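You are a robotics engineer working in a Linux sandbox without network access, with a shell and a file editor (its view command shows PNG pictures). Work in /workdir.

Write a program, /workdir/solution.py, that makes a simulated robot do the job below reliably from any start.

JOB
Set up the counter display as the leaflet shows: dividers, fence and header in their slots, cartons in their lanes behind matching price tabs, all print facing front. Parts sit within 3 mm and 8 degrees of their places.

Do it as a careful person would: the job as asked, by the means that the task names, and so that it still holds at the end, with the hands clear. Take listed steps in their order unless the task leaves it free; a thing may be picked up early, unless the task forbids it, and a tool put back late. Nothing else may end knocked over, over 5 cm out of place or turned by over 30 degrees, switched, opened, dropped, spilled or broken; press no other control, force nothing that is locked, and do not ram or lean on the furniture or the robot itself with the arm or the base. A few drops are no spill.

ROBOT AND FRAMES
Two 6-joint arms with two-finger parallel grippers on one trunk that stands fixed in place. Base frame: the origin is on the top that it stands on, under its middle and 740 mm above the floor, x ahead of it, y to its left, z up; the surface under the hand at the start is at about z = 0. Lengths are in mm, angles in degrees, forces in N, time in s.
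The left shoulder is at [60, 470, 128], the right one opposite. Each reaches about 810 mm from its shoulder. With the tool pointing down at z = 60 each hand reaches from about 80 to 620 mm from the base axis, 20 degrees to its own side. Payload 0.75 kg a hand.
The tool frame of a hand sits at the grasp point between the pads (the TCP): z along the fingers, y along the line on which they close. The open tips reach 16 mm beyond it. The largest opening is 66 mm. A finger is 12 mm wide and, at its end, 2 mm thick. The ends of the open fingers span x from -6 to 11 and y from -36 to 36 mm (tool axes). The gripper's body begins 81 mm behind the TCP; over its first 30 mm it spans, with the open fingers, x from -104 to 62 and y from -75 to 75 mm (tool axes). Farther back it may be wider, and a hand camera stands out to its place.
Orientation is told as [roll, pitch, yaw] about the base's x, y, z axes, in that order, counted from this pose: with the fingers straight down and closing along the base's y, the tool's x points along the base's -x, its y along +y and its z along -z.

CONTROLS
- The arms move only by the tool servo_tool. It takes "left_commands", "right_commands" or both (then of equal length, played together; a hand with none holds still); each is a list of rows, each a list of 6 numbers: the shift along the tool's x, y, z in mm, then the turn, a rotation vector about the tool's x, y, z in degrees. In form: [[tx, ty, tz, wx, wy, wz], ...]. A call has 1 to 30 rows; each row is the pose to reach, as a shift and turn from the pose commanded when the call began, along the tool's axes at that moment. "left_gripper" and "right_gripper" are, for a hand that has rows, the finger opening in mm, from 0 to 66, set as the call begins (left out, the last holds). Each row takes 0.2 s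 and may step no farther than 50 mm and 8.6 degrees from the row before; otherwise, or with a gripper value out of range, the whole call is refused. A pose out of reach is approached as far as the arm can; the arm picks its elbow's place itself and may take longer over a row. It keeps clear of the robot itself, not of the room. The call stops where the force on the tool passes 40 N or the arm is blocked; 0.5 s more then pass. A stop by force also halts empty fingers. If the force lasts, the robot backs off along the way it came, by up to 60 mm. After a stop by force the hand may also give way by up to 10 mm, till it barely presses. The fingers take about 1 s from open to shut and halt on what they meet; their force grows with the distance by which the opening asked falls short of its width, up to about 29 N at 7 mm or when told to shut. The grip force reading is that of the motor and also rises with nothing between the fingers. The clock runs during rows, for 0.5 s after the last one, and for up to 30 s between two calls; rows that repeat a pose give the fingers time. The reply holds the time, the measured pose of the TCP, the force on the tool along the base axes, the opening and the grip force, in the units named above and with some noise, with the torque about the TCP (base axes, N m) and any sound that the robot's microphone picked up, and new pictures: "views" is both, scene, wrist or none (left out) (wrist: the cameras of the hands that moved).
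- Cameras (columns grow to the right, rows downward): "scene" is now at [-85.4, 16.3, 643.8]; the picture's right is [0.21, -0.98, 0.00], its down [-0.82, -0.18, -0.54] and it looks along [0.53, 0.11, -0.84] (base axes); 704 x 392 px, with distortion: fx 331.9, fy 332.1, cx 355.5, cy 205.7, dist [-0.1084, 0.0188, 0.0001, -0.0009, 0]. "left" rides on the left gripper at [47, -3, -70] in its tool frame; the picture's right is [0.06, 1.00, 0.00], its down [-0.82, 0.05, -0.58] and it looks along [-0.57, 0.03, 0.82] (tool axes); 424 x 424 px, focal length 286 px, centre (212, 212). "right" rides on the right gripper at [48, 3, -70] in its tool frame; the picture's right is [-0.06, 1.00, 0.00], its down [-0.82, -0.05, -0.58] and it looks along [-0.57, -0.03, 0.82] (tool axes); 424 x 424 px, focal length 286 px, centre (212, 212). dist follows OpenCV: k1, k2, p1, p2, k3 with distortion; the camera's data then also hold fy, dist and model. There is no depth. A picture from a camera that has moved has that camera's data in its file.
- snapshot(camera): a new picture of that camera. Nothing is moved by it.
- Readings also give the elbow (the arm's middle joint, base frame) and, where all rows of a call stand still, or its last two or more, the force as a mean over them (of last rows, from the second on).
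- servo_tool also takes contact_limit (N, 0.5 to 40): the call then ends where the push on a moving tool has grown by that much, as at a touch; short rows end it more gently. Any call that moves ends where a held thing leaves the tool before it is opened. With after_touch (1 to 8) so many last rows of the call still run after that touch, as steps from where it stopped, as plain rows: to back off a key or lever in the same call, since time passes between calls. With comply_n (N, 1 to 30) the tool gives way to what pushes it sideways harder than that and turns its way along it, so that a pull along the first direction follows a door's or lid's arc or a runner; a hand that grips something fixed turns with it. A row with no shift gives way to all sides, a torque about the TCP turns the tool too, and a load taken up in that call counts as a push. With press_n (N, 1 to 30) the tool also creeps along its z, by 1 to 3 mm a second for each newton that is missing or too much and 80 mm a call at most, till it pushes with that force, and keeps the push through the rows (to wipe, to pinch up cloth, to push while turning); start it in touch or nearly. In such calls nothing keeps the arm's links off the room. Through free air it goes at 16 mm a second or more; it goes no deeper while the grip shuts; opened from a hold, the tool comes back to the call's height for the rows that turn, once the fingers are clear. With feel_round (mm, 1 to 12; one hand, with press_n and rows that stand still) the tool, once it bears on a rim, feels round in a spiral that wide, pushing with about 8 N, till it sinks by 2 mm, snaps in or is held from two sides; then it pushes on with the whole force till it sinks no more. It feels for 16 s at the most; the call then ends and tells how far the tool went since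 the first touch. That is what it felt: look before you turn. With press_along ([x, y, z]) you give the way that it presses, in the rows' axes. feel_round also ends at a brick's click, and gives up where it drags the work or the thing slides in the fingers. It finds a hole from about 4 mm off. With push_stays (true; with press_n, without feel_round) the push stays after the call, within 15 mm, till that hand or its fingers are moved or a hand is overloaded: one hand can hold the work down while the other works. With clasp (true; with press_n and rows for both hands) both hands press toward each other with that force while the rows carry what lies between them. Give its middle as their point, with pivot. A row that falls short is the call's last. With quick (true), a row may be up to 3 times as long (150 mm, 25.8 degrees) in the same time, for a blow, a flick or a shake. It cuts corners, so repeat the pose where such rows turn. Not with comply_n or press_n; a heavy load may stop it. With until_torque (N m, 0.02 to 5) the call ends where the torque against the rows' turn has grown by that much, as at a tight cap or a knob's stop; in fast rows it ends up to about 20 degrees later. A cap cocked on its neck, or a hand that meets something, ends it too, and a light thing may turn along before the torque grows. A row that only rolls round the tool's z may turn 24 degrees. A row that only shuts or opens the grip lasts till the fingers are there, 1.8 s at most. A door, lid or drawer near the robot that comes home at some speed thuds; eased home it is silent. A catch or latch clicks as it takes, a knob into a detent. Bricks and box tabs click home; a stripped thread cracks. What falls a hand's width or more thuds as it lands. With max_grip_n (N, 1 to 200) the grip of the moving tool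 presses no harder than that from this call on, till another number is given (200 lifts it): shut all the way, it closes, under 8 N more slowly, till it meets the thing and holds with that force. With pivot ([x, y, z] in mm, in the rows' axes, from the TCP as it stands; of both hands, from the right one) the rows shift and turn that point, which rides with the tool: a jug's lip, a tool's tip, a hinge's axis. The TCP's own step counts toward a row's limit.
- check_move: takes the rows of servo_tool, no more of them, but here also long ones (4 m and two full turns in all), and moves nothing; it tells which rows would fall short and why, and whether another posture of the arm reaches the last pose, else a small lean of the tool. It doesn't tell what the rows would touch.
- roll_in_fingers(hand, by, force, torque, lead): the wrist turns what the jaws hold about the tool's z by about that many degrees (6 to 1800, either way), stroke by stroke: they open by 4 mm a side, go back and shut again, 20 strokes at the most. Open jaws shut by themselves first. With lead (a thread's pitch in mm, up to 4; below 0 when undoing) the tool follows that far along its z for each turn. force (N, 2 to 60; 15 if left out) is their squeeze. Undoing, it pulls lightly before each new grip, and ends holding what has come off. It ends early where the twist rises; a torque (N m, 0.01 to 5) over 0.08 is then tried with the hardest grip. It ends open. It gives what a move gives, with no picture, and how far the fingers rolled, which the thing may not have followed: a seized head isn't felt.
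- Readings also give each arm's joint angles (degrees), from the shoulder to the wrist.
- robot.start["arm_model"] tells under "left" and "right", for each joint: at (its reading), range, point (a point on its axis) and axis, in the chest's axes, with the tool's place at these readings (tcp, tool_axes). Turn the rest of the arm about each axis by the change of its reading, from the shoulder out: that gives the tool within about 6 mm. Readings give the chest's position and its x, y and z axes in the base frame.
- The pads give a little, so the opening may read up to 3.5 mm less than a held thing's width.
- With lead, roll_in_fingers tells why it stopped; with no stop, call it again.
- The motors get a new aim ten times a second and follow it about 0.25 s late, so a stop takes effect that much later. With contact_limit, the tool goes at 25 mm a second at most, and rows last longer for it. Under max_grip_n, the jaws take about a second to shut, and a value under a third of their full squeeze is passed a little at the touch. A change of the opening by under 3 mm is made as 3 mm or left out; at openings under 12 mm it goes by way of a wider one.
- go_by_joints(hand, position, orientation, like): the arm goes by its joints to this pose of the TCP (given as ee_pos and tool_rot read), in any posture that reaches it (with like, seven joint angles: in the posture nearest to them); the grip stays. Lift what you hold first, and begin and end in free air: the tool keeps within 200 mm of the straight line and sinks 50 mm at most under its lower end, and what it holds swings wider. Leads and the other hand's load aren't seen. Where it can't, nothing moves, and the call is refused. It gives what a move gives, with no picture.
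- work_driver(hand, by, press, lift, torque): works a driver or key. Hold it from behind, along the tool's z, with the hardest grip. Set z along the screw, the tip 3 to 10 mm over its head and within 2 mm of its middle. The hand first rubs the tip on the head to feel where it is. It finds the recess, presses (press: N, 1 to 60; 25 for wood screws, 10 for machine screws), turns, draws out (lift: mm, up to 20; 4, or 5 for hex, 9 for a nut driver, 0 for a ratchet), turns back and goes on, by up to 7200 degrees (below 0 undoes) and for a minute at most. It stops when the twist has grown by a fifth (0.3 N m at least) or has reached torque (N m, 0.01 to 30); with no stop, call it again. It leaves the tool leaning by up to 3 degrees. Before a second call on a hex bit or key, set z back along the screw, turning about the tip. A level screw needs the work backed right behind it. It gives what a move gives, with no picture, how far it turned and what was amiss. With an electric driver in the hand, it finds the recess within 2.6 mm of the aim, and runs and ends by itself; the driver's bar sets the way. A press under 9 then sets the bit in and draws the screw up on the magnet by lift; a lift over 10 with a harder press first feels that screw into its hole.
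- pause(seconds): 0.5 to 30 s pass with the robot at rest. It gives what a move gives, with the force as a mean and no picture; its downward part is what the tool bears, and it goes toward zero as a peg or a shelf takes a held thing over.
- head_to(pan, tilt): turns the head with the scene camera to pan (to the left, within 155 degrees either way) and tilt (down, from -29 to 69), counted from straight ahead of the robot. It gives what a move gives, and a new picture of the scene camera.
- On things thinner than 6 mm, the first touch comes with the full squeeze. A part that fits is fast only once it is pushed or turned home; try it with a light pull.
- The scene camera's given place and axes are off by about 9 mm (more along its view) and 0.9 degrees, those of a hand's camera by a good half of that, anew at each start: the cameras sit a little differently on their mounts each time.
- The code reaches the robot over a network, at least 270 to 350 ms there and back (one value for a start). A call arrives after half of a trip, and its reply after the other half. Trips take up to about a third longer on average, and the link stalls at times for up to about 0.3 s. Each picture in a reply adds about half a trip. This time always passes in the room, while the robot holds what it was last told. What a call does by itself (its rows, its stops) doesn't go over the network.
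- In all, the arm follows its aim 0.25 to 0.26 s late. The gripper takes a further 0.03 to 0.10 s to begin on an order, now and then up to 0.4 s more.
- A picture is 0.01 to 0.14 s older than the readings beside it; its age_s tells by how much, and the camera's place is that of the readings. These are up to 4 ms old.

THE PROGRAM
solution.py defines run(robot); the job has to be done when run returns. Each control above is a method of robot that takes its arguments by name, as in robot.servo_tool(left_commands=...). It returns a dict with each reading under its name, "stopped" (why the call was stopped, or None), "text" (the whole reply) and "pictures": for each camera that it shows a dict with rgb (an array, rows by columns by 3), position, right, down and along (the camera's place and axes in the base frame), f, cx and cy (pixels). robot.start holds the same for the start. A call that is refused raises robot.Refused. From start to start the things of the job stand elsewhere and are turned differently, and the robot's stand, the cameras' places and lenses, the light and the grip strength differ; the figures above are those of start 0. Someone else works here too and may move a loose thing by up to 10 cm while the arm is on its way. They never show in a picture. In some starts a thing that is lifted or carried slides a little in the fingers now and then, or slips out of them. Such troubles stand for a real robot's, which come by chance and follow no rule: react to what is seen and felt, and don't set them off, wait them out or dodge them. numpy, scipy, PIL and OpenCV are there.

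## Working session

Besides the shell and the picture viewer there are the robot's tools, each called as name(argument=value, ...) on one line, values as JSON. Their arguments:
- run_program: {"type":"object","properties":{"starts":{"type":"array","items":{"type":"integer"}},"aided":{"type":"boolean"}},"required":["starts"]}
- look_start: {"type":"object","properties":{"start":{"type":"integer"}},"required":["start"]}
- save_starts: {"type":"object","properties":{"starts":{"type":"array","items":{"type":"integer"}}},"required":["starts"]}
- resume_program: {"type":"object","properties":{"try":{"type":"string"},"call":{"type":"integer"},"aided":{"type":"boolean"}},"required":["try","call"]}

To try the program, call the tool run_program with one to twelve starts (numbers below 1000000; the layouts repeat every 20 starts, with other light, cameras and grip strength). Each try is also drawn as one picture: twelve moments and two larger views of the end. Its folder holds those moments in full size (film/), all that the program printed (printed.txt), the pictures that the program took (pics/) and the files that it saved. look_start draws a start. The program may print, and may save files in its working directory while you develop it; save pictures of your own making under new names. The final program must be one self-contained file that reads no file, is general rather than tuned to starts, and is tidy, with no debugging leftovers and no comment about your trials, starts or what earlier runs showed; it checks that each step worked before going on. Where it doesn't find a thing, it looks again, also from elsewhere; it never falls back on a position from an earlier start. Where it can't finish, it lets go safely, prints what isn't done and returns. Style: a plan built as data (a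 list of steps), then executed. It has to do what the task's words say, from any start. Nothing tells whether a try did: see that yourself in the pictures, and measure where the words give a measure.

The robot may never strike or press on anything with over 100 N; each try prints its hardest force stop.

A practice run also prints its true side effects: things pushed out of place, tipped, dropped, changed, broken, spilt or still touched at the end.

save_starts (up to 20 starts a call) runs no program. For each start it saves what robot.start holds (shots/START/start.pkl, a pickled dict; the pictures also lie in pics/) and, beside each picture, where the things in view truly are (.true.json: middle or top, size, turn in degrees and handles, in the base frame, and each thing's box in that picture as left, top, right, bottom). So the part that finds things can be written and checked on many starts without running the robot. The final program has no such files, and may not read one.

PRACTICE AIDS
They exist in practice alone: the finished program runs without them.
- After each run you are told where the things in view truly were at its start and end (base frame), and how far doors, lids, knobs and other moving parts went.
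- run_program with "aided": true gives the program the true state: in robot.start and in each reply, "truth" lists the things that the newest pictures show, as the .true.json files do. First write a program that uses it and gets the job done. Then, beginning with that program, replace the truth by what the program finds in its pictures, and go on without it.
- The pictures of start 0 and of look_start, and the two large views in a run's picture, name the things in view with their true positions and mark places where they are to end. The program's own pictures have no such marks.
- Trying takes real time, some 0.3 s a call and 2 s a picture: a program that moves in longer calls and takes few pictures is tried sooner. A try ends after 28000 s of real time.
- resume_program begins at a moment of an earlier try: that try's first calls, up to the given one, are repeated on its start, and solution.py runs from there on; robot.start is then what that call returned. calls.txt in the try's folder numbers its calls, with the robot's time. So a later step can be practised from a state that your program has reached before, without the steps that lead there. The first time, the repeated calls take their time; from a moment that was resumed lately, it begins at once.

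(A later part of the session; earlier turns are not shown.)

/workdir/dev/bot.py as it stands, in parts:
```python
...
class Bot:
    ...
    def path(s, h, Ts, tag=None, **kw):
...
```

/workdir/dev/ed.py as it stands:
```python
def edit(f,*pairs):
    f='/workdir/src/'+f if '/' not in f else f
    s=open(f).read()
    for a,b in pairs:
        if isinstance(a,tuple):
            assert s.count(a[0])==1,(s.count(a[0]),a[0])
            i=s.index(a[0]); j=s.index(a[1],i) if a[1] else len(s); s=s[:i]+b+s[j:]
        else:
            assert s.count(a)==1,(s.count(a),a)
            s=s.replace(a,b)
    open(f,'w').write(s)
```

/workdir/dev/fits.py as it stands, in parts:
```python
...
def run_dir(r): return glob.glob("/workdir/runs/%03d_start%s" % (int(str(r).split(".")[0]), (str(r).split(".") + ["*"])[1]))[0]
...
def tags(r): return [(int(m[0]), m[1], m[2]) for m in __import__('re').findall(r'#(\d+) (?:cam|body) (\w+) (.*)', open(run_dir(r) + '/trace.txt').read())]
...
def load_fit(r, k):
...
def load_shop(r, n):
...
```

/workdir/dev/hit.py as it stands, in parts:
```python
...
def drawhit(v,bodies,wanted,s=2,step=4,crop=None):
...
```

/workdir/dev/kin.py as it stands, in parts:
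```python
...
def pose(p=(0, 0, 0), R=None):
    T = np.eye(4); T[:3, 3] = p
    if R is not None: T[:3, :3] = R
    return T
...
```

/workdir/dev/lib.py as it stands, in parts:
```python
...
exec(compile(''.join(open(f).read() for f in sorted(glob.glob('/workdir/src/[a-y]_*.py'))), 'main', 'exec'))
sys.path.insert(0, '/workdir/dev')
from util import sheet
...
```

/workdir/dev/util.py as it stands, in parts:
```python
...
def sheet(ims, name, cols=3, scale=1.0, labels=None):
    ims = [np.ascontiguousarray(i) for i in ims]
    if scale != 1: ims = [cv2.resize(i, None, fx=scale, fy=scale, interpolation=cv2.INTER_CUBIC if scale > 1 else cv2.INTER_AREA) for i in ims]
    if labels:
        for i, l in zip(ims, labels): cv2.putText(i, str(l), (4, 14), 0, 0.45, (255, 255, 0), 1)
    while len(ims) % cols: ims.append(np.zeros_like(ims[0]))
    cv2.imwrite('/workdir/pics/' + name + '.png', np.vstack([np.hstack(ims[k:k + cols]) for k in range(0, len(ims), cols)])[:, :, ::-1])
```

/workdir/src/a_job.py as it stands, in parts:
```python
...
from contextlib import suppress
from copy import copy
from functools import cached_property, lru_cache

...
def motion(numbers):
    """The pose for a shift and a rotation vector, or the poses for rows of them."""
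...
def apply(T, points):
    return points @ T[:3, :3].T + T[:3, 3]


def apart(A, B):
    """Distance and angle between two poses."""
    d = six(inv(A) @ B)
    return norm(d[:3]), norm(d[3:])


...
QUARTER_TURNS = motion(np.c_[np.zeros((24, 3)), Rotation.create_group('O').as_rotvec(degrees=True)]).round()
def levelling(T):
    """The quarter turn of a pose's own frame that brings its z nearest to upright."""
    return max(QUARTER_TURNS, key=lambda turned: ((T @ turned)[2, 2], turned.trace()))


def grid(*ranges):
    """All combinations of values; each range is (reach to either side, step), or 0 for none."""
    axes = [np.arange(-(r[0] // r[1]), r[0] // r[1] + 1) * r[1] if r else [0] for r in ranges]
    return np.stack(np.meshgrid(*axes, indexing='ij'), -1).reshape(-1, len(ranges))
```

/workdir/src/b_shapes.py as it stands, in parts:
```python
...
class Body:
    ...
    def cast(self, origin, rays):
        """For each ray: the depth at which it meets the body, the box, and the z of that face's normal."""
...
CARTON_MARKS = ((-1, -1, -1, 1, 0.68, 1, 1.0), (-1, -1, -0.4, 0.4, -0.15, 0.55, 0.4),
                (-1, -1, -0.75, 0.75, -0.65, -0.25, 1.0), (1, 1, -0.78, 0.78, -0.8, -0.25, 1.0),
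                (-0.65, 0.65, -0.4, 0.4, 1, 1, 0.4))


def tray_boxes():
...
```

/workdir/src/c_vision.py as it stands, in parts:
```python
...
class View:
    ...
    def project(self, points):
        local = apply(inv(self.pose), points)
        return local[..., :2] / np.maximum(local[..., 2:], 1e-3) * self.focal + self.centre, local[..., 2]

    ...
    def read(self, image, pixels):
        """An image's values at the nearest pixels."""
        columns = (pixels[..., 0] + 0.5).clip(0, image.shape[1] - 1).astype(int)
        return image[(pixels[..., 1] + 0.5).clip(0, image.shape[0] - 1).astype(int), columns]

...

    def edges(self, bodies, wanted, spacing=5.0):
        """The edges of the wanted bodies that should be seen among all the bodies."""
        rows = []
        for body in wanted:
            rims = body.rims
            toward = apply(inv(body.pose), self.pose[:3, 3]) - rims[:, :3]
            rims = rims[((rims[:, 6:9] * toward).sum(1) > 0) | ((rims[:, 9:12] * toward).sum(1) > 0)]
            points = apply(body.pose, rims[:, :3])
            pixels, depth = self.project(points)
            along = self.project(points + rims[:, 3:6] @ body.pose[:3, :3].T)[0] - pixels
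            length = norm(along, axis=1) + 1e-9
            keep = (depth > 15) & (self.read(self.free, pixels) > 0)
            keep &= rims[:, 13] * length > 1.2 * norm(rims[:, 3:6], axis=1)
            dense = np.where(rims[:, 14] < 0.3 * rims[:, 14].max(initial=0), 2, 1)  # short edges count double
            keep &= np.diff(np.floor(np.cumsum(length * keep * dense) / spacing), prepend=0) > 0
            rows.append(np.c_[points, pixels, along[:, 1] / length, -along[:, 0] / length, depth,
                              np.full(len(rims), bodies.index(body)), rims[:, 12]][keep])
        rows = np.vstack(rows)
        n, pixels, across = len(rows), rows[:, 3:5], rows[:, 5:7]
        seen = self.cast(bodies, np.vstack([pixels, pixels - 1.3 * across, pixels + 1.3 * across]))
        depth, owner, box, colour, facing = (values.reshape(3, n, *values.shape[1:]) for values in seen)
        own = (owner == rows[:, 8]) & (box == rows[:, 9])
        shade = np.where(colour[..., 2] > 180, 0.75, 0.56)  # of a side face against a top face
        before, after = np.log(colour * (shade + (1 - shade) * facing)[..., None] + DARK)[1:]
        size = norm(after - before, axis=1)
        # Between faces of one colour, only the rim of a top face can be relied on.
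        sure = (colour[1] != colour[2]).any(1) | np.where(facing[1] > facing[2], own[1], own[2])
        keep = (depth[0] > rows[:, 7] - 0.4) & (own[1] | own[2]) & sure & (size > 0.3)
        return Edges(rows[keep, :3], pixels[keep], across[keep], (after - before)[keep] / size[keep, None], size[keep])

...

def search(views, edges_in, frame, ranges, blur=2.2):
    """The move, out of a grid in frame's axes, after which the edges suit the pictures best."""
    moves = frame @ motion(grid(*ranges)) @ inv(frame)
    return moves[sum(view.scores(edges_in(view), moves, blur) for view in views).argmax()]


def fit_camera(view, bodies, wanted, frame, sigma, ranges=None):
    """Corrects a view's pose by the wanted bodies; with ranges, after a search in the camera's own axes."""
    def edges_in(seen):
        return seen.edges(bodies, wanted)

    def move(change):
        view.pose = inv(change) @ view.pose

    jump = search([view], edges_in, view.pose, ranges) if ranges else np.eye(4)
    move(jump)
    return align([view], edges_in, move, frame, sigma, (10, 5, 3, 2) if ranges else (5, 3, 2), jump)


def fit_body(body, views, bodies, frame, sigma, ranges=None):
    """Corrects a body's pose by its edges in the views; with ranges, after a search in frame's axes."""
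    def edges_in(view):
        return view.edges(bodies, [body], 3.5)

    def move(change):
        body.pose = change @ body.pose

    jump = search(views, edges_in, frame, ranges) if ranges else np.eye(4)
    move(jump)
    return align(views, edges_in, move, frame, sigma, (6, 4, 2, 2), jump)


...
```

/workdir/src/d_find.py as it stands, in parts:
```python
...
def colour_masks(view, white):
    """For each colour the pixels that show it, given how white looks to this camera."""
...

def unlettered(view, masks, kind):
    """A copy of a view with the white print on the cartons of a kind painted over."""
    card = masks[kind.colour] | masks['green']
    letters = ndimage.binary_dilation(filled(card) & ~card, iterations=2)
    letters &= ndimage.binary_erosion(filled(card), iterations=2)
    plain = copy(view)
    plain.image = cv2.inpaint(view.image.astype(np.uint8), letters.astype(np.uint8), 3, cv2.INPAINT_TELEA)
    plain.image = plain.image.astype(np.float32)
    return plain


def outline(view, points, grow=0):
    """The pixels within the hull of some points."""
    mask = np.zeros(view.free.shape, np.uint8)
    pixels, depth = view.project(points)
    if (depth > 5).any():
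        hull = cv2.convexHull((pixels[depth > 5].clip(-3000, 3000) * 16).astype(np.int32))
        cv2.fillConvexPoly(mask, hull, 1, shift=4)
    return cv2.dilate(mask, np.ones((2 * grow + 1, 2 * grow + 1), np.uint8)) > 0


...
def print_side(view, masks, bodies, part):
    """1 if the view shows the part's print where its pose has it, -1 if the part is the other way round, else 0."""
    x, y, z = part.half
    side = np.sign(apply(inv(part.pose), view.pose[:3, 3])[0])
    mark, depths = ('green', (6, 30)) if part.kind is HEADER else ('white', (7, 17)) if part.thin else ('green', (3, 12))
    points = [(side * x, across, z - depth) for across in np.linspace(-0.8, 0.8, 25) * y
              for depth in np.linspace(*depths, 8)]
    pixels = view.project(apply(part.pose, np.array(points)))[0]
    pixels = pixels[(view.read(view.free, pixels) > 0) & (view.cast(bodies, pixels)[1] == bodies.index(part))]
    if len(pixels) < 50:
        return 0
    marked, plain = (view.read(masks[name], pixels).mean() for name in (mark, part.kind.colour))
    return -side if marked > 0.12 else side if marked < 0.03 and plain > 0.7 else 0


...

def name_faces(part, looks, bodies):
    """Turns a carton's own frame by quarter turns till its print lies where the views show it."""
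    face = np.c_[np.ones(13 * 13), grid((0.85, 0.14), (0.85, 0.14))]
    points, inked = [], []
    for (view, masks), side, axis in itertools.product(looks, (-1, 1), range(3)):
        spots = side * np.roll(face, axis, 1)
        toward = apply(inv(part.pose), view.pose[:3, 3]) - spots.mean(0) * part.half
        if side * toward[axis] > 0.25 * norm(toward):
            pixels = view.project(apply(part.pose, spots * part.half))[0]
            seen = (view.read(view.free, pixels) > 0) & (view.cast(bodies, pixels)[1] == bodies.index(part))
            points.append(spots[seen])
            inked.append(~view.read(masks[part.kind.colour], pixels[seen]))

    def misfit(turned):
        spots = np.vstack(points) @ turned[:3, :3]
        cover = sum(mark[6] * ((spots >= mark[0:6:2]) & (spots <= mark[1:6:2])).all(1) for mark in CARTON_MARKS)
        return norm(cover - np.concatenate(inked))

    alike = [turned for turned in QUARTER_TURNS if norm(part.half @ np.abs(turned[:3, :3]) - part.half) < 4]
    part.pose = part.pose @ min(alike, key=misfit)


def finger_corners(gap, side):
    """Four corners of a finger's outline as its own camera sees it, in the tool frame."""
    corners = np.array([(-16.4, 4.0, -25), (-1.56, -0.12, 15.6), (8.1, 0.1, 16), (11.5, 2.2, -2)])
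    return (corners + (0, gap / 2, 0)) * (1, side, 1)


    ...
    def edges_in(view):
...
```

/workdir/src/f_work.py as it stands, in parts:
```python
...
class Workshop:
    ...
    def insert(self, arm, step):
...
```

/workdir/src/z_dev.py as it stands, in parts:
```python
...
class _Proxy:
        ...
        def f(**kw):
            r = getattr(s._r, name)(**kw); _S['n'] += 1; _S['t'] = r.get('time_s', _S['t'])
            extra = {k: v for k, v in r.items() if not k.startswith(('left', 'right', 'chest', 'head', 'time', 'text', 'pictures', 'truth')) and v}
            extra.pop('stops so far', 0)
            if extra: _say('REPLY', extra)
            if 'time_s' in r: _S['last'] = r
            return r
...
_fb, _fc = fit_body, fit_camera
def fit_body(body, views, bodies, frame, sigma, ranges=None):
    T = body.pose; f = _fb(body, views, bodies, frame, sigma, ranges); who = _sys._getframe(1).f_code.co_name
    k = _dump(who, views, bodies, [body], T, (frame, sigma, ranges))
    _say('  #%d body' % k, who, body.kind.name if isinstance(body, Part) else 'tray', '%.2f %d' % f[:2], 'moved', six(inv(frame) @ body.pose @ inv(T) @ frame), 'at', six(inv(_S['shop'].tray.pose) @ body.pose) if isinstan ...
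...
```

View /workdir/pics/f.png

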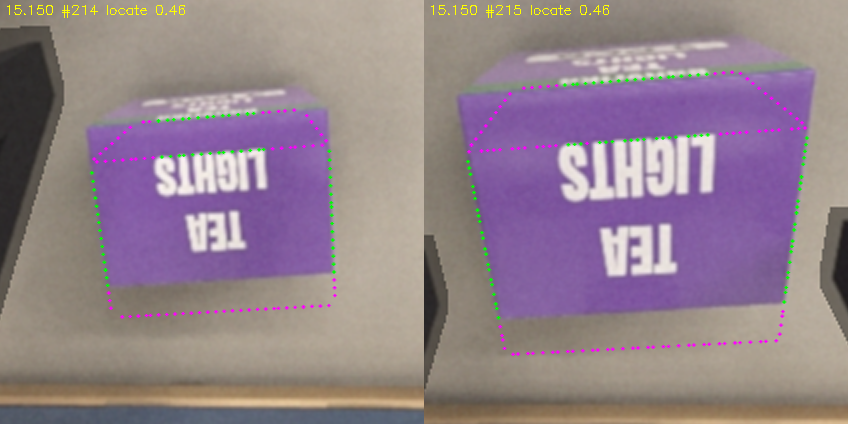

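```bash
cd /workdir/dev && cat > /tmp/e1.py <<'EOF'
import sys; sys.path.insert(0,'/workdir/dev')
from ed import edit
edit('a_job.py', ("from copy import copy\n", ""))
edit('d_find.py', (("def unlettered(", "def outline("), ""),
 (("def name_faces(", "def finger_corners("), '''def ink(spots):
    """How much of a carton's card the print covers at spots, given in parts of its half size."""
    return sum(mark[6] * ((spots >= mark[0:6:2]) & (spots <= mark[1:6:2])).all(1) for mark in CARTON_MARKS)


def name_faces(part, looks, bodies):
    """Turns a carton's own frame by quarter turns till its print lies where the views show it."""
    points, inked = [], []
    for (view, masks), side, axis in itertools.product(looks, (-1, 1), range(3)):
        spots = side * np.roll(FACE, axis, 1)
        toward = apply(inv(part.pose), view.pose[:3, 3]) - spots.mean(0) * part.half
        if side * toward[axis] > 0.25 * norm(toward):
            seen, pixels = view.shown(bodies, part, spots * part.half)
            points.append(spots[seen])
            inked.append(~view.read(masks[part.kind.colour], pixels))
    alike = [turned for turned in QUARTER_TURNS if norm(part.half @ np.abs(turned[:3, :3]) - part.half) < 4]
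    misfits = [norm(ink(np.vstack(points) @ turned[:3, :3]) - np.concatenate(inked)) for turned in alike]
    part.pose = part.pose @ alike[np.argmin(misfits)]


def plainness(view, masks, bodies, part, moves):
    """After each of many moves of a carton: the share of the unprinted card on top that shows its colour."""
    spots = FACE[:, ::-1] @ levelling(part.pose)[:3, :3].T
    points = spots[ink(spots) == 0] * part.half
    points = apply(part.pose, points[view.shown(bodies, part, points)[0]])
    pixels = view.project(np.einsum('mij,pj->mpi', moves[:, :3, :3], points) + moves[:, None, :3, 3])[0]
    return view.read(masks[part.kind.colour], pixels).sum(1) / view.read(view.free, pixels).sum(1).clip(10)


'''),
 ("""    pixels = view.project(apply(part.pose, np.array(points)))[0]
    pixels = pixels[(view.read(view.free, pixels) > 0) & (view.cast(bodies, pixels)[1] == bodies.index(part))]
""", """    pixels = view.shown(bodies, part, np.array(points))[1]
"""))
edit('b_shapes.py', ("""                (-0.65, 0.65, -0.4, 0.4, 1, 1, 0.4))
""", """                (-0.65, 0.65, -0.4, 0.4, 1, 1, 0.4))
FACE = np.c_[np.ones(13 * 13), grid((0.9, 0.148), (0.9, 0.148))]  # spots all over the back, in the same measure
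"""))
edit('c_vision.py', ('''    def edges(self, bodies, wanted, spacing=5.0):
''', '''    def shown(self, bodies, body, points):
        """Which of some points in a body's frame should be seen among all the bodies, and at which pixels."""
        pixels = self.project(apply(body.pose, points))[0]
        seen = (self.read(self.free, pixels) > 0) & (self.cast(bodies, pixels)[1] == bodies.index(body))
        return seen, pixels[seen]

    def edges(self, bodies, wanted, spacing=5.0):
'''),
 ('''def search(views, edges_in, frame, ranges, blur=2.2):
    """The move, out of a grid in frame's axes, after which the edges suit the pictures best."""
    moves = frame @ motion(grid(*ranges)) @ inv(frame)
''', '''def search(views, edges_in, frame, ranges, blur=2.2, rating=None):
    """The move, out of a grid in frame's axes and among the best rated, after which the edges suit the views best."""
    moves = frame @ motion(grid(*ranges)) @ inv(frame)
    if rating:
        ratings = rating(moves)
        moves = moves[ratings > ratings.max() - 0.05]
'''),
 ("def fit_body(body, views, bodies, frame, sigma, ranges=None):", "def fit_body(body, views, bodies, frame, sigma, ranges=None, rating=None):"),
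 ("    jump = search(views, edges_in, frame, ranges) if ranges else np.eye(4)", "    jump = search(views, edges_in, frame, ranges, rating=rating) if ranges else np.eye(4)"))
edit('z_dev.py', ("def fit_body(body, views, bodies, frame, sigma, ranges=None):\n    T = body.pose; f = _fb(body, views, bodies, frame, sigma, ranges)", "def fit_body(body, views, bodies, frame, sigma, ranges=None, rating=None):\n    T = body.pose; f = _fb(body, views, bodies, frame, sigma, ranges, rating)"))
EOF
python /tmp/e1.py
cat > unl.py <<'EOF'
from fits import *
from hit import drawhit
rng=np.random.default_rng(0); ims=[];labs=[]; res=[]
for r in sys.argv[1:]:
    fs=sorted(glob.glob(run_dir(r)+'/shop*.pkl'),key=lambda f:int(f.split('shop')[-1][:-4]))
    w=load_shop(r,int(fs[-1].split('shop')[-1][:-4]))
    for k,tag,rest in tags(r):
        if tag!='locate' or 'carton' not in rest or ' P' in rest: continue
        d,views,bodies,tg=load_fit(r,k); v=views[0]; p=tg[0]; frame,sigma,ranges=d['args']
        hand=[b for b in bodies if len(b.low)==12][0]
        arm=w.arms[0] if hand.pose[1,3]<0 else w.arms[1]
        masks=colour_masks(v,arm.white); T=p.pose; row=[]
        rating=lambda moves: plainness(v,masks,bodies,p,moves)
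        old=rating(np.eye(4)[None])[0]
        for s in range(2):
            off=np.random.default_rng(k*7+s).normal(0,1,6)*(3,3,0,0,0,4)*s*(1 if ranges else 0.2)
            p.pose=frame@motion(off)@inv(frame)@d['before']; t=time.time(); f=fit_body(p,[v],bodies,p.pose@levelling(p.pose),sigma,ranges,rating); t=time.time()-t
            row.append((f.share,rating(np.eye(4)[None])[0],apart(p.pose,T)[0],t))
        res.append(row)
        if max(x[2] for x in row)>1.2 or min(x[0] for x in row)<0.55 or min(x[1] for x in row)<0.93:
            print(r,k,p.kind.name[:4],bool(ranges),'old %.2f'%old,' '.join('%.2f/%.2f/%.1f'%x[:3] for x in row)); ims.append(drawhit(v,bodies,[p],1.5,4,320)[0]); labs.append(f'{r} {k}')
res=np.array(res); print(len(res),res.mean(0),np.median(res,0))
sheet(ims[:20],'f',5,1,labs[:20])
EOF
python unl.py 15.140 15.141 15.142 15.144 15.145 15.146 15.147 15.148 15.149 15.150 15.152
```

```text
15.141 165 tea  False old 0.96 0.39/0.95/0.0 0.38/0.95/0.0
15.141 245 stra True old 0.92 0.78/0.92/0.0 0.78/0.92/0.0
15.141 246 stra True old 0.90 0.98/0.90/0.0 0.98/0.90/0.0
15.141 247 stra False old 0.89 0.93/0.89/0.0 0.90/0.90/0.0
15.141 258 stra True old 0.91 0.82/0.91/0.1 0.82/0.91/0.1
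15.141 259 stra True old 0.91 0.94/0.91/0.0 0.94/0.91/0.0
15.141 260 stra False old 0.89 0.84/0.89/0.0 0.86/0.89/0.1
15.142 241 stra True old 0.93 0.71/0.93/0.0 0.72/0.93/0.0
15.142 242 stra True old 0.91 0.95/0.91/0.0 0.95/0.91/0.0
15.142 243 stra False old 0.92 0.93/0.92/0.0 0.92/0.92/0.1
15.142 254 stra True old 0.93 0.82/0.93/0.0 0.81/0.93/0.0
15.142 255 stra True old 0.91 0.95/0.91/0.0 0.95/0.91/0.0
15.142 256 stra False old 0.92 0.92/0.92/0.0 0.92/0.92/0.0
15.144 251 stra True old 0.93 0.69/0.93/0.0 0.68/0.93/0.0
15.144 252 stra True old 0.90 0.91/0.90/0.0 0.91/0.90/0.0
15.144 253 stra False old 0.91 0.95/0.91/0.0 0.95/0.91/0.0
15.144 264 stra True old 0.93 0.79/0.93/0.1 0.79/0.93/0.1
15.144 265 stra True old 0.92 0.94/0.92/0.0 0.94/0.92/0.0
15.144 266 stra False old 0.93 0.93/0.93/0.0 0.94/0.93/0.0
15.145 240 stra True old 0.92 0.71/0.92/0.0 0.69/0.92/0.0
15.145 241 stra True old 0.90 0.96/0.90/0.0 0.96/0.90/0.0
15.145 242 stra False old 0.90 0.98/0.90/0.0 0.97/0.90/0.0
15.145 257 stra True old 0.88 0.52/0.88/0.0 0.52/0.88/0.0
15.145 258 stra False old 0.91 0.79/0.91/0.0 0.81/0.91/0.0
15.145 264 stra True old 0.90 0.59/0.90/0.0 0.62/0.90/0.0
15.145 265 stra False old 0.91 0.72/0.91/0.0 0.72/0.91/0.0
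15.145 276 stra True old 0.92 0.80/0.92/0.1 0.81/0.92/0.1
15.145 277 stra True old 0.90 0.96/0.90/0.0 0.96/0.90/0.0
15.145 278 stra False old 0.90 0.94/0.90/0.0 0.95/0.90/0.0
15.145 299 stra True old 0.70 0.46/0.88/8.4 0.48/0.88/8.5
15.145 303 stra True old 0.78 0.47/0.89/8.6 0.48/0.89/8.5
15.145 307 stra True old 0.69 0.47/0.91/7.4 0.42/0.91/7.2
15.145 308 stra False old 0.79 0.27/0.80/0.0 0.27/0.78/0.4
15.145 312 stra True old 0.73 0.53/0.92/8.2 0.54/0.92/8.2
15.145 313 stra False old 0.81 0.38/0.81/0.0 0.38/0.81/0.1
15.145 320 stra True old 0.91 0.90/0.91/0.0 0.90/0.91/0.0
15.145 321 stra False old 0.91 0.96/0.91/0.0 0.96/0.91/0.0
15.146 248 stra True old 0.93 0.70/0.93/0.0 0.71/0.93/0.0
15.146 249 stra True old 0.90 0.96/0.90/0.0 0.96/0.90/0.0
15.146 250 stra False old 0.90 0.84/0.90/0.0 0.88/0.88/0.0
15.146 261 stra True old 0.91 0.85/0.91/0.0 0.84/0.91/0.0
15.146 262 stra True old 0.90 0.92/0.90/0.0 0.92/0.90/0.0
15.146 263 stra False old 0.90 0.79/0.90/0.0 0.79/0.90/0.0
15.147 215 peg  False old 0.78 1.00/0.78/0.0 1.00/0.78/0.0
15.147 247 stra True old 0.91 0.73/0.91/0.0 0.73/0.91/0.0
15.147 248 stra True old 0.90 0.98/0.90/0.0 0.98/0.90/0.0
15.147 249 stra False old 0.89 0.94/0.89/0.0 0.90/0.89/0.0
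15.147 260 stra True old 0.91 0.85/0.91/0.0 0.85/0.91/0.0
15.147 261 stra True old 0.90 0.95/0.90/0.0 0.95/0.90/0.0
15.147 262 stra False old 0.89 0.84/0.89/0.0 0.83/0.89/0.0
15.148 267 stra True old 0.91 0.65/0.91/0.0 0.66/0.91/0.0
15.148 268 stra True old 0.91 0.86/0.91/0.0 0.86/0.91/0.0
15.148 280 stra True old 0.93 0.67/0.93/0.1 0.71/0.93/0.0
15.148 281 stra True old 0.91 0.95/0.91/0.0 0.95/0.91/0.0
15.148 282 stra False old 0.93 0.96/0.93/0.0 0.95/0.93/0.0
15.148 297 stra True old 0.90 0.65/0.90/0.0 0.66/0.90/0.1
15.148 298 stra False old 0.90 0.56/0.90/0.1 0.55/0.90/0.1
15.150 214 tea  True old 0.69 0.48/0.97/7.9 0.48/0.97/7.9
15.150 215 tea  False old 0.68 0.47/0.68/0.0 0.47/0.68/0.0
15.152 219 peg  False old 0.53 0.81/0.53/0.0 0.81/0.53/0.0
15.152 230 stra True old 0.92 0.70/0.92/0.1 0.70/0.92/0.1
15.152 231 stra True old 0.91 0.72/0.91/0.1 0.72/0.91/0.0
15.152 232 stra False old 0.90 0.88/0.90/0.0 0.87/0.90/0.0
15.152 257 stra True old 0.91 0.78/0.91/0.0 0.78/0.91/0.0
15.152 258 stra True old 0.90 0.76/0.90/0.0 0.75/0.90/0.0
15.152 259 stra False old 0.90 0.82/0.90/0.0 0.82/0.90/0.0
225 [[0.89 0.96 0.19 0.17]
 [0.89 0.96 0.2  0.16]] [[0.94 0.97 0.   0.23]
 [0.94 0.97 0.01 0.22]]
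```

```bash
cd /workdir/dev && python hit.py 15.152:219,231 15.147:215 15.141:165,247 15.145:299,308 15.148:298 c=4 s=1.3 crop=380
```

```text
(no output)
```

View /workdir/pics/f.png

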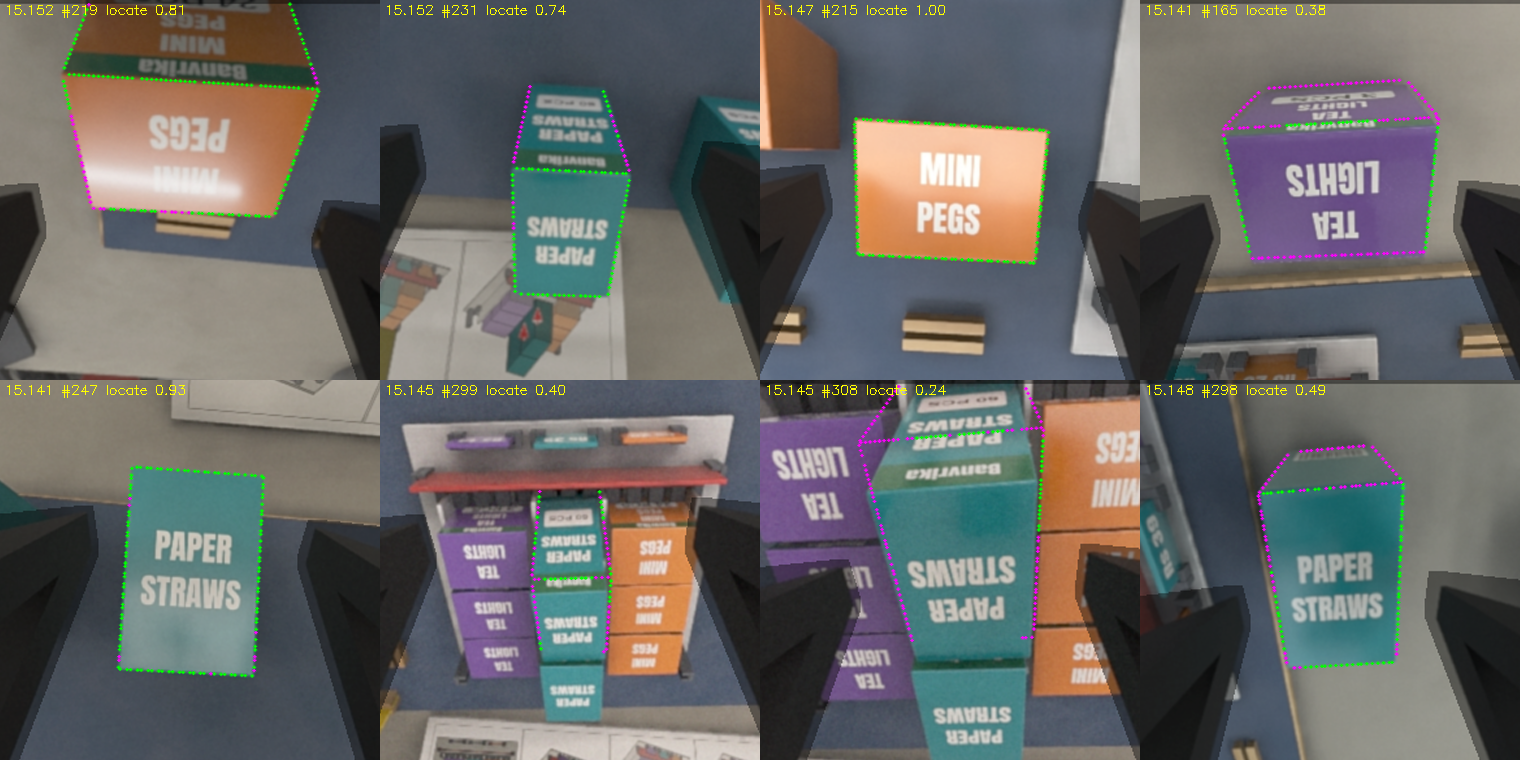

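```bash
cd /workdir/dev && cat > /tmp/e2.py <<'EOF'
import sys; sys.path.insert(0,'/workdir/dev')
from ed import edit
edit('c_vision.py', (('def search(views', 'def fit_camera('), '''def search(views, edges_in, frame, ranges, blur=2.2, rating=None):
    """The move, out of a grid in frame's axes, after which the edges suit the views best; a rating weights them."""
    moves = frame @ motion(grid(*ranges)) @ inv(frame)
    scores = sum(view.scores(edges_in(view), moves, blur) for view in views)
    return moves[(scores * rating(moves) if rating else scores).argmax()]


'''))
edit('d_find.py', ('def plainness(view, masks, bodies, part, moves):', 'def plainness(view, masks, bodies, part, moves=np.eye(4)[None]):'))
edit('a_job.py', ('from functools import cached_property, lru_cache', 'from functools import cached_property, lru_cache, partial'))
EOF
python /tmp/e2.py
sed -i 's/min(x\[1\] for x in row)<0.93/min(x[0]+x[1] for x in row)<1.45/; s/sigma,ranges,rating); t=/sigma,ranges or ((12,1.2),(12,1.2),0,0,0,(40,4)),rating); t=/' unl.py
python unl.py 15.140 15.141 15.142 15.144 15.145 15.146 15.147 15.148 15.149 15.150 15.152
```

```text
15.141 165 tea  False old 0.96 0.39/0.95/0.0 0.38/0.95/0.0
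15.145 257 stra True old 0.88 0.52/0.88/0.0 0.52/0.88/0.0
15.145 265 stra False old 0.91 0.72/0.91/0.0 0.64/0.94/2.1
15.145 299 stra True old 0.70 0.42/0.70/0.1 0.41/0.68/0.1
15.145 303 stra True old 0.78 0.48/0.89/8.5 0.36/0.78/0.0
15.145 307 stra True old 0.69 0.47/0.69/0.0 0.48/0.69/0.1
15.145 308 stra False old 0.79 0.32/0.90/8.9 0.34/0.90/8.8
15.145 312 stra True old 0.73 0.47/0.73/0.1 0.49/0.73/0.1
15.145 313 stra False old 0.81 0.40/0.81/5.4 0.39/0.81/5.5
15.148 298 stra False old 0.90 0.45/0.90/0.4 0.45/0.90/0.5
15.150 214 tea  True old 0.69 0.48/0.97/7.9 0.48/0.97/7.9
15.150 215 tea  False old 0.68 0.52/0.97/7.9 0.51/0.97/7.9
15.152 219 peg  False old 0.53 0.81/0.53/0.0 0.82/0.53/0.0
225 [[0.89 0.96 0.18 0.36]
 [0.89 0.96 0.16 0.35]] [[0.94 0.97 0.   0.36]
 [0.94 0.97 0.01 0.35]]
```

```bash
cd /workdir/dev && for s in 144 145 148; do echo == $s; ./tr 15.$s 170 | grep -v 'cam sight\|tray_in\|REPLY' | awk '/PLACED 13/{f=1} f' | grep -v 'locate\|print side' | head -42; done
```

```text
== 144
[563 1215s] PLACED 13 peg carton [0.0 -0.5 0.1 0.0 -0.0 -0.0]
[566 1226s] LEG straw carton ('left', 'final', 19, 'yaw -180 tilt 38') cpu 84
[568 1230s] LEG straw carton ('left', 'final', 19, 'yaw -180 tilt 38') cpu 84
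[575 1248s] settle left [0.0 0.0 -0.4 0.2 0.1 -0.0]
[578 1255s] glide left [-0.4 0.7 -2.6 0.2 -0.0 -0.0] F [1. -0.1 -2.3]
[581 1260s] #256 body measure straw carton P1.0 moved [0. 0.0 -0.0 -0.0 -0.0 -0.0] at [25.8 -0.2 116.5 -0.3 -0.2 0.3]
[582 1263s] settle left [0.1 0.1 -0.8 0.1 -0.0 -0.1]
[583 1269s] feel left [-0.1 1.8 -3.4 0.4 -0.1 0.3] F [0.9 -2. -1.]
[584 1269s] #258 body measure straw carton P1.0 moved [-0.0 0. 0.0 -0.0 0.0 -0.0] at [24.7 2.1 95.9 0.1 -0.1 0.2]
[586 1273s] settle left [-0.0 -0.2 -1.4 0.1 0.0 0.0]
[587 1280s] feel left [-0.8 0.7 -1.8 0.2 0.3 0.0] F [3. -6.6 0.4]
[588 1280s] #260 body measure straw carton P1.0 moved [-0.0 -0.0 -0.0 0.0 -0.0 0.0] at [23.6 0.8 75.6 0.3 0.3 0.0]
[592 1286s] settle left [1.2 -0.7 2.7 -0.2 -0.1 0.0]
[593 1288s] glide left [-0.1 -0.5 0.1 -0.1 -0.1 -0.2] F [0.4 -0.1 1.4]
[595 1292s] glide left [0.4 -1.1 -3.5 0.5 0.0 -0.0] F [1.1 -1.4 -2.]
[596 1292s] #262 body check straw carton P0.9 moved [-1.1 -0.5 -0.6 -0.0 0.0 -0.2] at [30.0 -0.5 46.8 -0.0 0.0 -0.2]
[596 1292s] PLACED 14 straw carton [-1.1 -0.5 -0.6 -0.0 0.0 -0.2]
[599 1304s] LEG straw carton ('left', 'final', 15, 'yaw -180 tilt 38') cpu 87
[601 1307s] LEG straw carton ('left', 'final', 16, 'yaw -180 tilt 38') cpu 87
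[610 1327s] settle left [-0.5 -0.5 -0.7 -0.0 0.1 0.0]
[613 1334s] glide left [-0.8 0.3 -0.0 0.1 -0.2 -0.1] F [1. -0.4 -2.4]
[616 1340s] #269 body measure straw carton P0.9 moved [0.0 -0.0 -0.0 0.1 -0.0 0.0] at [-35.9 -0.4 149.4 0.3 -0.9 0.5]
[619 1345s] settle left [-0.1 -0.0 0.2 0.0 -0.0 -0.1]
[620 1352s] feel left [0.2 0.6 0.9 0.0 0. -0.] F [2.2 -2.9 -0.8]
[621 1352s] #271 body measure straw carton P0.9 moved [0. -0.0 -0.0 0.1 -0.0 0.0] at [-37.2 0.7 137.2 0.1 -0.0 0.0]
[624 1358s] settle left [0.0 0.2 -0.4 0.4 0.0 0.0]
[625 1365s] feel left [1.1 -0.1 1.4 -0.3 -0.0 -0.0] F [0.7 -3.2 -0.6]
[626 1365s] #273 body measure straw carton P0.9 moved [0. -0.0 -0.0 0.1 -0.0 0.0] at [-34.6 -0.5 78.7 -0.1 0.0 -0.0]
[629 1370s] settle left [0.3 0.6 -1.0 0.0 0.2 0.1]
[630 1377s] feel left [5.4 1.4 1.0 0.2 -0.6 -0.0] F [1. -1.1 3.1]
[631 1377s] #275 body measure straw carton P0.9 moved [2.4 -0.1 -0.9 -0.6 -6.2 -0.2] at [-27.0 1.0 57.8 -0.5 5.5 -0.3]
[635 1384s] settle left [4.2 1.4 1.5 0.1 -0.2 0.4]
[636 1385s] glide left [3.5 1.1 1.5 0.0 -0.3 0.4] F [2.2 1.6 5.]
[638 1390s] glide left [-10.7 -4.2 -10.5 0.8 0.9 -0.8] F [0.5 -1.7 -2.3]
[639 1390s] #277 body check straw carton P0.3 moved [8.0 -1.2 5.0 0.2 1.4 0.6] at [-21.7 -1.2 52.5 0.2 1.4 0.6]
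[639 1390s] SETBACK the straw carton is off its place
[644 1405s] LEG straw carton ('right', 'final', 3, 'yaw -0 tilt -10') cpu 90
[646 1410s] FORGET straw carton [331.8 -49.0 70.1] lose
[646 1410s] SETBACK the straw carton is not where it was
[682 1475s] SETBACK no straw carton was found
[718 1537s] SETBACK no straw carton was found
[754 1600s] SETBACK no straw carton was found
== 145
[528 1178s] PLACED 13 peg carton [-1.3 -0.0 0.3 0.0 0.1 -0.2]
[530 1183s] LEG straw carton ('left', 'final', 17, 'yaw -180 tilt 38') cpu 87
[532 1188s] LEG straw carton ('left', 'final', 17, 'yaw -180 tilt 38') cpu 88
[540 1208s] settle left [-0.5 0.3 0.3 0.1 0.0 0.1]
[543 1214s] glide left [-0.7 0.7 -2.0 0.2 0.2 0.1] F [0.4 -0.3 -3.3]
[546 1220s] #245 body measure straw carton P1.0 moved [0.0 0.0 0.0 -0.0 0.0 -0.0] at [22. 0.3 107.4 0.9 0.1 -0.4]
[549 1225s] settle left [0.2 0.0 1.3 -0.0 -0.0 0.2]
[550 1232s] feel left [-0.3 1.0 1.2 -0.2 0.0 0.3] F [1.4 -4. -0.5]
[551 1232s] #247 body measure straw carton P1.0 moved [-0. 0. 0. -0.0 -0.0 -0.0] at [23.6 1.5 100.1 -0.2 0.2 0.2]
[553 1236s] settle left [0.2 0.3 -0.4 0.0 0.0 -0.1]
[554 1242s] feel left [0.4 -1.5 2.9 0.3 -0.7 -0.6] F [0. 0.6 3.3]
[555 1242s] #249 body measure straw carton P0.9 moved [0.5 0.8 -0.8 1.3 -0.6 0.5] at [24.8 -0.9 81.3 1.8 -0.0 -0.2]
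[559 1253s] settle left [-1.0 -0.0 -0.7 0.1 0.0 -0.0]
[560 1254s] glide left [-0.7 -0.0 -0.1 0.4 0.0 -0.0] F [-2. 0.7 6.7]
[562 1258s] glide left [1.8 3.2 -13.2 0.9 1.1 0.9] F [0.2 -1.6 -3.7]
[563 1258s] #251 body check straw carton P-0.8 moved [-4.8 -3.6 21.7 0.1 -0.0 2.1] at [26.3 -3.6 69.2 0.1 -0.0 2.1]
[563 1258s] SETBACK the straw carton could not be made out in its place
[568 1274s] LEG straw carton ('right', 'final', 3, 'yaw -0 tilt -10') cpu 91
[570 1279s] FORGET straw carton [379.1 -65.8 65.1] lose
[570 1279s] SETBACK the straw carton is not where it was
[573 1286s] #255 body add straw carton 0.3 10 moved [-11.6 -1.0 -0. 0. -0. -2.5] at [39.7 -8.1 47.5 -0. -0. -42.6]
[588 1334s] #256 fallen straw carton 0.9 6 [374.1 -76.7 90.1] [[-1.0, 0.01, 0.0], [0.01, 0.9, 0.4], [-0.0, 0.43, -0.9]]
[588 1334s] faces [[1.0, -0.01, -0.0], [0.01, 0.9, 0.4], [0.0, -0.43, 0.9]]
[588 1334s] RIGHT straw carton right 0 [140. 0. 47.5] [0. 0. 1.] tool z [-0. 0.4 -0.9]
[595 1356s] settle right [0.0 0.1 0.7 -0.1 -0.0 -0.0]
[598 1362s] glide right [-0.4 0.8 -4.1 0.1 -0.1 0.2] F [0.2 0.2 -3.]
[600 1367s] #261 body measure straw carton P0.9 moved [0.0 -0.0 -0.0 0.0 0.0 0.0] at [-206.9 65.0 52.0 -0.1 -0.2 0.1]
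[602 1371s] glide right [1.7 0.6 1.3 0.1 -0.3 -0.0] F [-0.6 1.6 3.7]
[604 1376s] glide right [-0.1 0.3 -2.7 -0.0 0.0 -0.] F [-0.2 1.2 -1.7]
[615 1412s] #263 fallen straw carton 0.9 3 [141.5 1.2 48.2] [[-1.0, 0.0, 0.0], [-0.0, -1.0, 0.0], [0.01, 0.01, 1.0]]
[615 1412s] faces [[1.0, -0.0, -0.0], [0.0, 1.0, -0.0], [0.01, 0.01, 1.0]]
[615 1412s] LEG straw carton ('right', 'final', 3, 'yaw -0 tilt -10') cpu 99
[623 1434s] settle right [0.4 0.6 -0.6 0.1 -0.2 0.2]
[626 1440s] glide right [-0.8 0.0 -3.8 -0.1 0.2 -0.2] F [0.4 0.3 -3.9]
[629 1445s] #268 body measure straw carton P0.9 moved [0.0 -0. -0.0 0.0 0.0 0.0] at [24.9 0.7 114.3 -0.3 0.4 0.5]
[632 1450s] settle right [-0.1 0.7 1.2 0.2 -0.1 -0.2]
[633 1456s] feel right [-0.0 -0.1 0.3 0.0 0.0 -0.1] F [1.7 2.8 0.7]
[634 1456s] #270 body measure straw carton P0.9 moved [-0.0 0. 0.0 -0.0 -0.0 -0.] at [25.2 -0.2 99.8 -0.0 0.0 -0.0]
[635 1459s] settle right [0.1 0.3 1.1 -0.1 0.0 -0.1]
[636 1466s] feel right [-0.7 -0.9 0.2 0.0 -0.0 -0.1] F [2.1 4.1 -0.3]
[637 1466s] #272 body measure straw carton P0.9 moved [0.0 -0. -0.0 0.0 0.0 0.0] at [24.7 -1.1 77.9 -0.0 -0.0 -0.0]
[641 1473s] settle right [-0.0 0.3 -0.5 0.0 -0.1 0.0]
== 148
[528 1137s] PLACED 13 peg carton [-1.5 -0.3 0.5 0.1 0.1 -0.3]
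[530 1142s] LEG straw carton ('left', 'final', 19, 'yaw -180 tilt 38') cpu 88
[532 1147s] LEG straw carton ('left', 'final', 19, 'yaw -180 tilt 38') cpu 88
[539 1166s] settle left [0.0 -0.7 -0.6 0.0 0.0 -0.0]
[542 1172s] glide left [-0.3 1.1 -2.3 0.1 -0.1 0.1] F [-0.5 0.4 -3.]
[545 1178s] #272 body measure straw carton P0.9 moved [-0. -0.1 0. 0.2 0.1 0.1] at [27.3 -0.2 108.8 0.9 -0.3 0.0]
[547 1181s] settle left [0.2 -0.0 -1.4 0.4 -0. 0.0]
[548 1188s] feel left [0.2 0.4 2.3 -0.0 -0.1 -0.0] F [2.5 -7. 0.4]
[549 1188s] #274 body measure straw carton P0.9 moved [-0. -0.0 0. 0.0 -0.0 0.0] at [25.3 0.1 102.0 0.0 -0.1 -0.0]
[552 1193s] settle left [-0.5 0.0 -1.7 -0.1 0.1 -0.0]
[553 1200s] feel left [-0.9 0.5 -0.6 -0.1 0.1 -0.1] F [0. 1.7 0.5]
[554 1200s] #276 body measure straw carton P0.9 moved [-0. -0.0 0. 0.0 0.0 0.0] at [24.3 -0.0 76.5 -0.0 0.2 -0.1]
[557 1206s] settle left [0.5 0.1 0.8 0.2 -0.1 0.0]
[558 1208s] glide left [-0.5 -0.3 1.2 0.0 -0.1 -0.1] F [1.6 -3.7 0.3]
[560 1212s] glide left [0.4 -0.6 -4.1 0.2 0.0 0.0] F [0.6 -0.6 -2.1]
[561 1212s] #278 body check straw carton P0.9 moved [-1.7 -1.3 -0.5 -0.0 0.0 -0.4] at [29.4 -1.3 46.9 -0.0 0.0 -0.4]
[561 1212s] PLACED 14 straw carton [-1.7 -1.3 -0.5 -0.0 0.0 -0.4]
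[564 1223s] LEG straw carton ('left', 'final', 16, 'yaw -180 tilt 38') cpu 91
[566 1227s] LEG straw carton ('left', 'final', 16, 'yaw -180 tilt 38') cpu 91
[573 1245s] settle left [0.0 -0.6 0.1 -0.1 0.2 -0.0]
[576 1252s] glide left [-0.7 1.8 -1.6 0.1 -0.0 0.3] F [0.4 -0.1 -4.3]
[579 1258s] #285 body measure straw carton P0.9 moved [0.0 -0.0 -0.0 0.1 0.0 0.1] at [-33.5 0.3 148.6 0.5 -1. 0.8]
[582 1263s] settle left [-0.9 0.1 -1.0 0.1 0.0 -0.1]
[583 1270s] feel left [-0.2 0.9 4.1 -0.2 -0.0 0.1] F [0.3 -3.2 0.4]
[584 1270s] #287 body measure straw carton P0.9 moved [0. -0.0 0. 0.0 0.0 0.0] at [-37.2 0.4 140.9 -0.1 0.0 0.0]
[586 1276s] settle left [0.0 0.5 0.9 0.0 0.1 0.1]
[587 1283s] feel left [-0.7 -2.1 3.3 0.0 -0.7 -0.6] F [-0.8 -4.5 6.6]
[588 1283s] #289 body measure straw carton P0.9 moved [0.1 0.4 -0.2 0.7 0.0 0.1] at [-35.4 -2.6 81.2 0.7 -0.8 -0.3]
[590 1288s] SETBACK the left hand met something on its way down
[595 1308s] #291 body measure straw carton P-0.5 moved [8.4 0.3 -22.6 -0.6 -18.6 1.1] at [-187.4 17.8 74.6 14.8 15.2 -90.6]
[595 1308s] SETBACK the straw carton has shifted in the fingers
[597 1312s] glide left [1.2 0.8 -0.5 0.0 -0.2 0.3] F [0.8 0.1 1.4]
[599 1316s] glide left [0.5 1.3 -3.1 0.0 0.1 0.4] F [-0.8 -0.9 -2.7]
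[602 1325s] LEG straw carton ('right', 'final', 3, 'yaw -180 tilt -0') cpu 94
[604 1331s] FORGET straw carton [161.4 -39.1 45.4] lose
[604 1331s] SETBACK the straw carton is not where it was
[608 1341s] #295 body add straw carton 0.8 47 moved [-0.5 -1.6 -0. 0. 0. -1.5] at [-184.0 0.0 29.9 0. -0. -91.6]
[620 1392s] #296 fallen straw carton 0.9 4 [164.6 -35.3 48.9] [[0.04, 1.0, -0.0], [-1.0, 0.04, 0.0], [0.02, 0.02, 1.0]]
[620 1392s] faces [[-0.04, -1.0, 0.0], [1.0, -0.04, -0.0], [0.02, 0.02, 1.0]]
[620 1392s] LEG straw carton ('right', 'final', 3, 'yaw -180 tilt -0') cpu 98
[626 1407s] settle right [-0.6 0.4 0.5 0.0 -0.0 0.0]
[629 1414s] glide right [-0.0 -0.1 -1.4 0.1 0.0 -0.0] F [0.4 0. -3.3]
```

```bash
cd /workdir/dev && cat feels.py && python feels.py 15.140 15.141 15.142 15.143 15.144 15.145 15.146 15.147 15.148 15.149 15.150 15.152
```

```text
from fits import *
import re
rows={}
for d in sorted(sum([glob.glob(f'/workdir/runs/{int(a):03d}_start*') for a in sys.argv[1:]],[])):
    n=0;last=None;was=False;out=[]
    for l in open(d+'/trace.txt'):
        if ' feel ' in l: n+=1; was=True
        elif 'body measure' in l and (was or '--' ): last=np.array(re.findall(r'\[([^\[\]]*)\]',l)[-1].split(),float)
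        m=re.search(r'PLACED (\d+)',l)
        if m: i=int(m[1]); out.append(n); rows.setdefault(i,[]).append(last[:2]-(PLAN[i].x,PLAN[i].y)); n=0
    print(d[-12:],out)
for i in rows:
    if PLAN[i].kind.size[0]<5: print(i,PLAN[i].kind.name,np.median(rows[i],0),np.std(rows[i],0))Traceback (most recent call last):
  File "/workdir/dev/feels.py", line 4, in <module>
    for d in sorted(sum([glob.glob(f'/workdir/runs/{int(a):03d}_start*') for a in sys.argv[1:]],[])):
                                                    ~~~^^^
ValueError: invalid literal for int() with base 10: '15.140'
```

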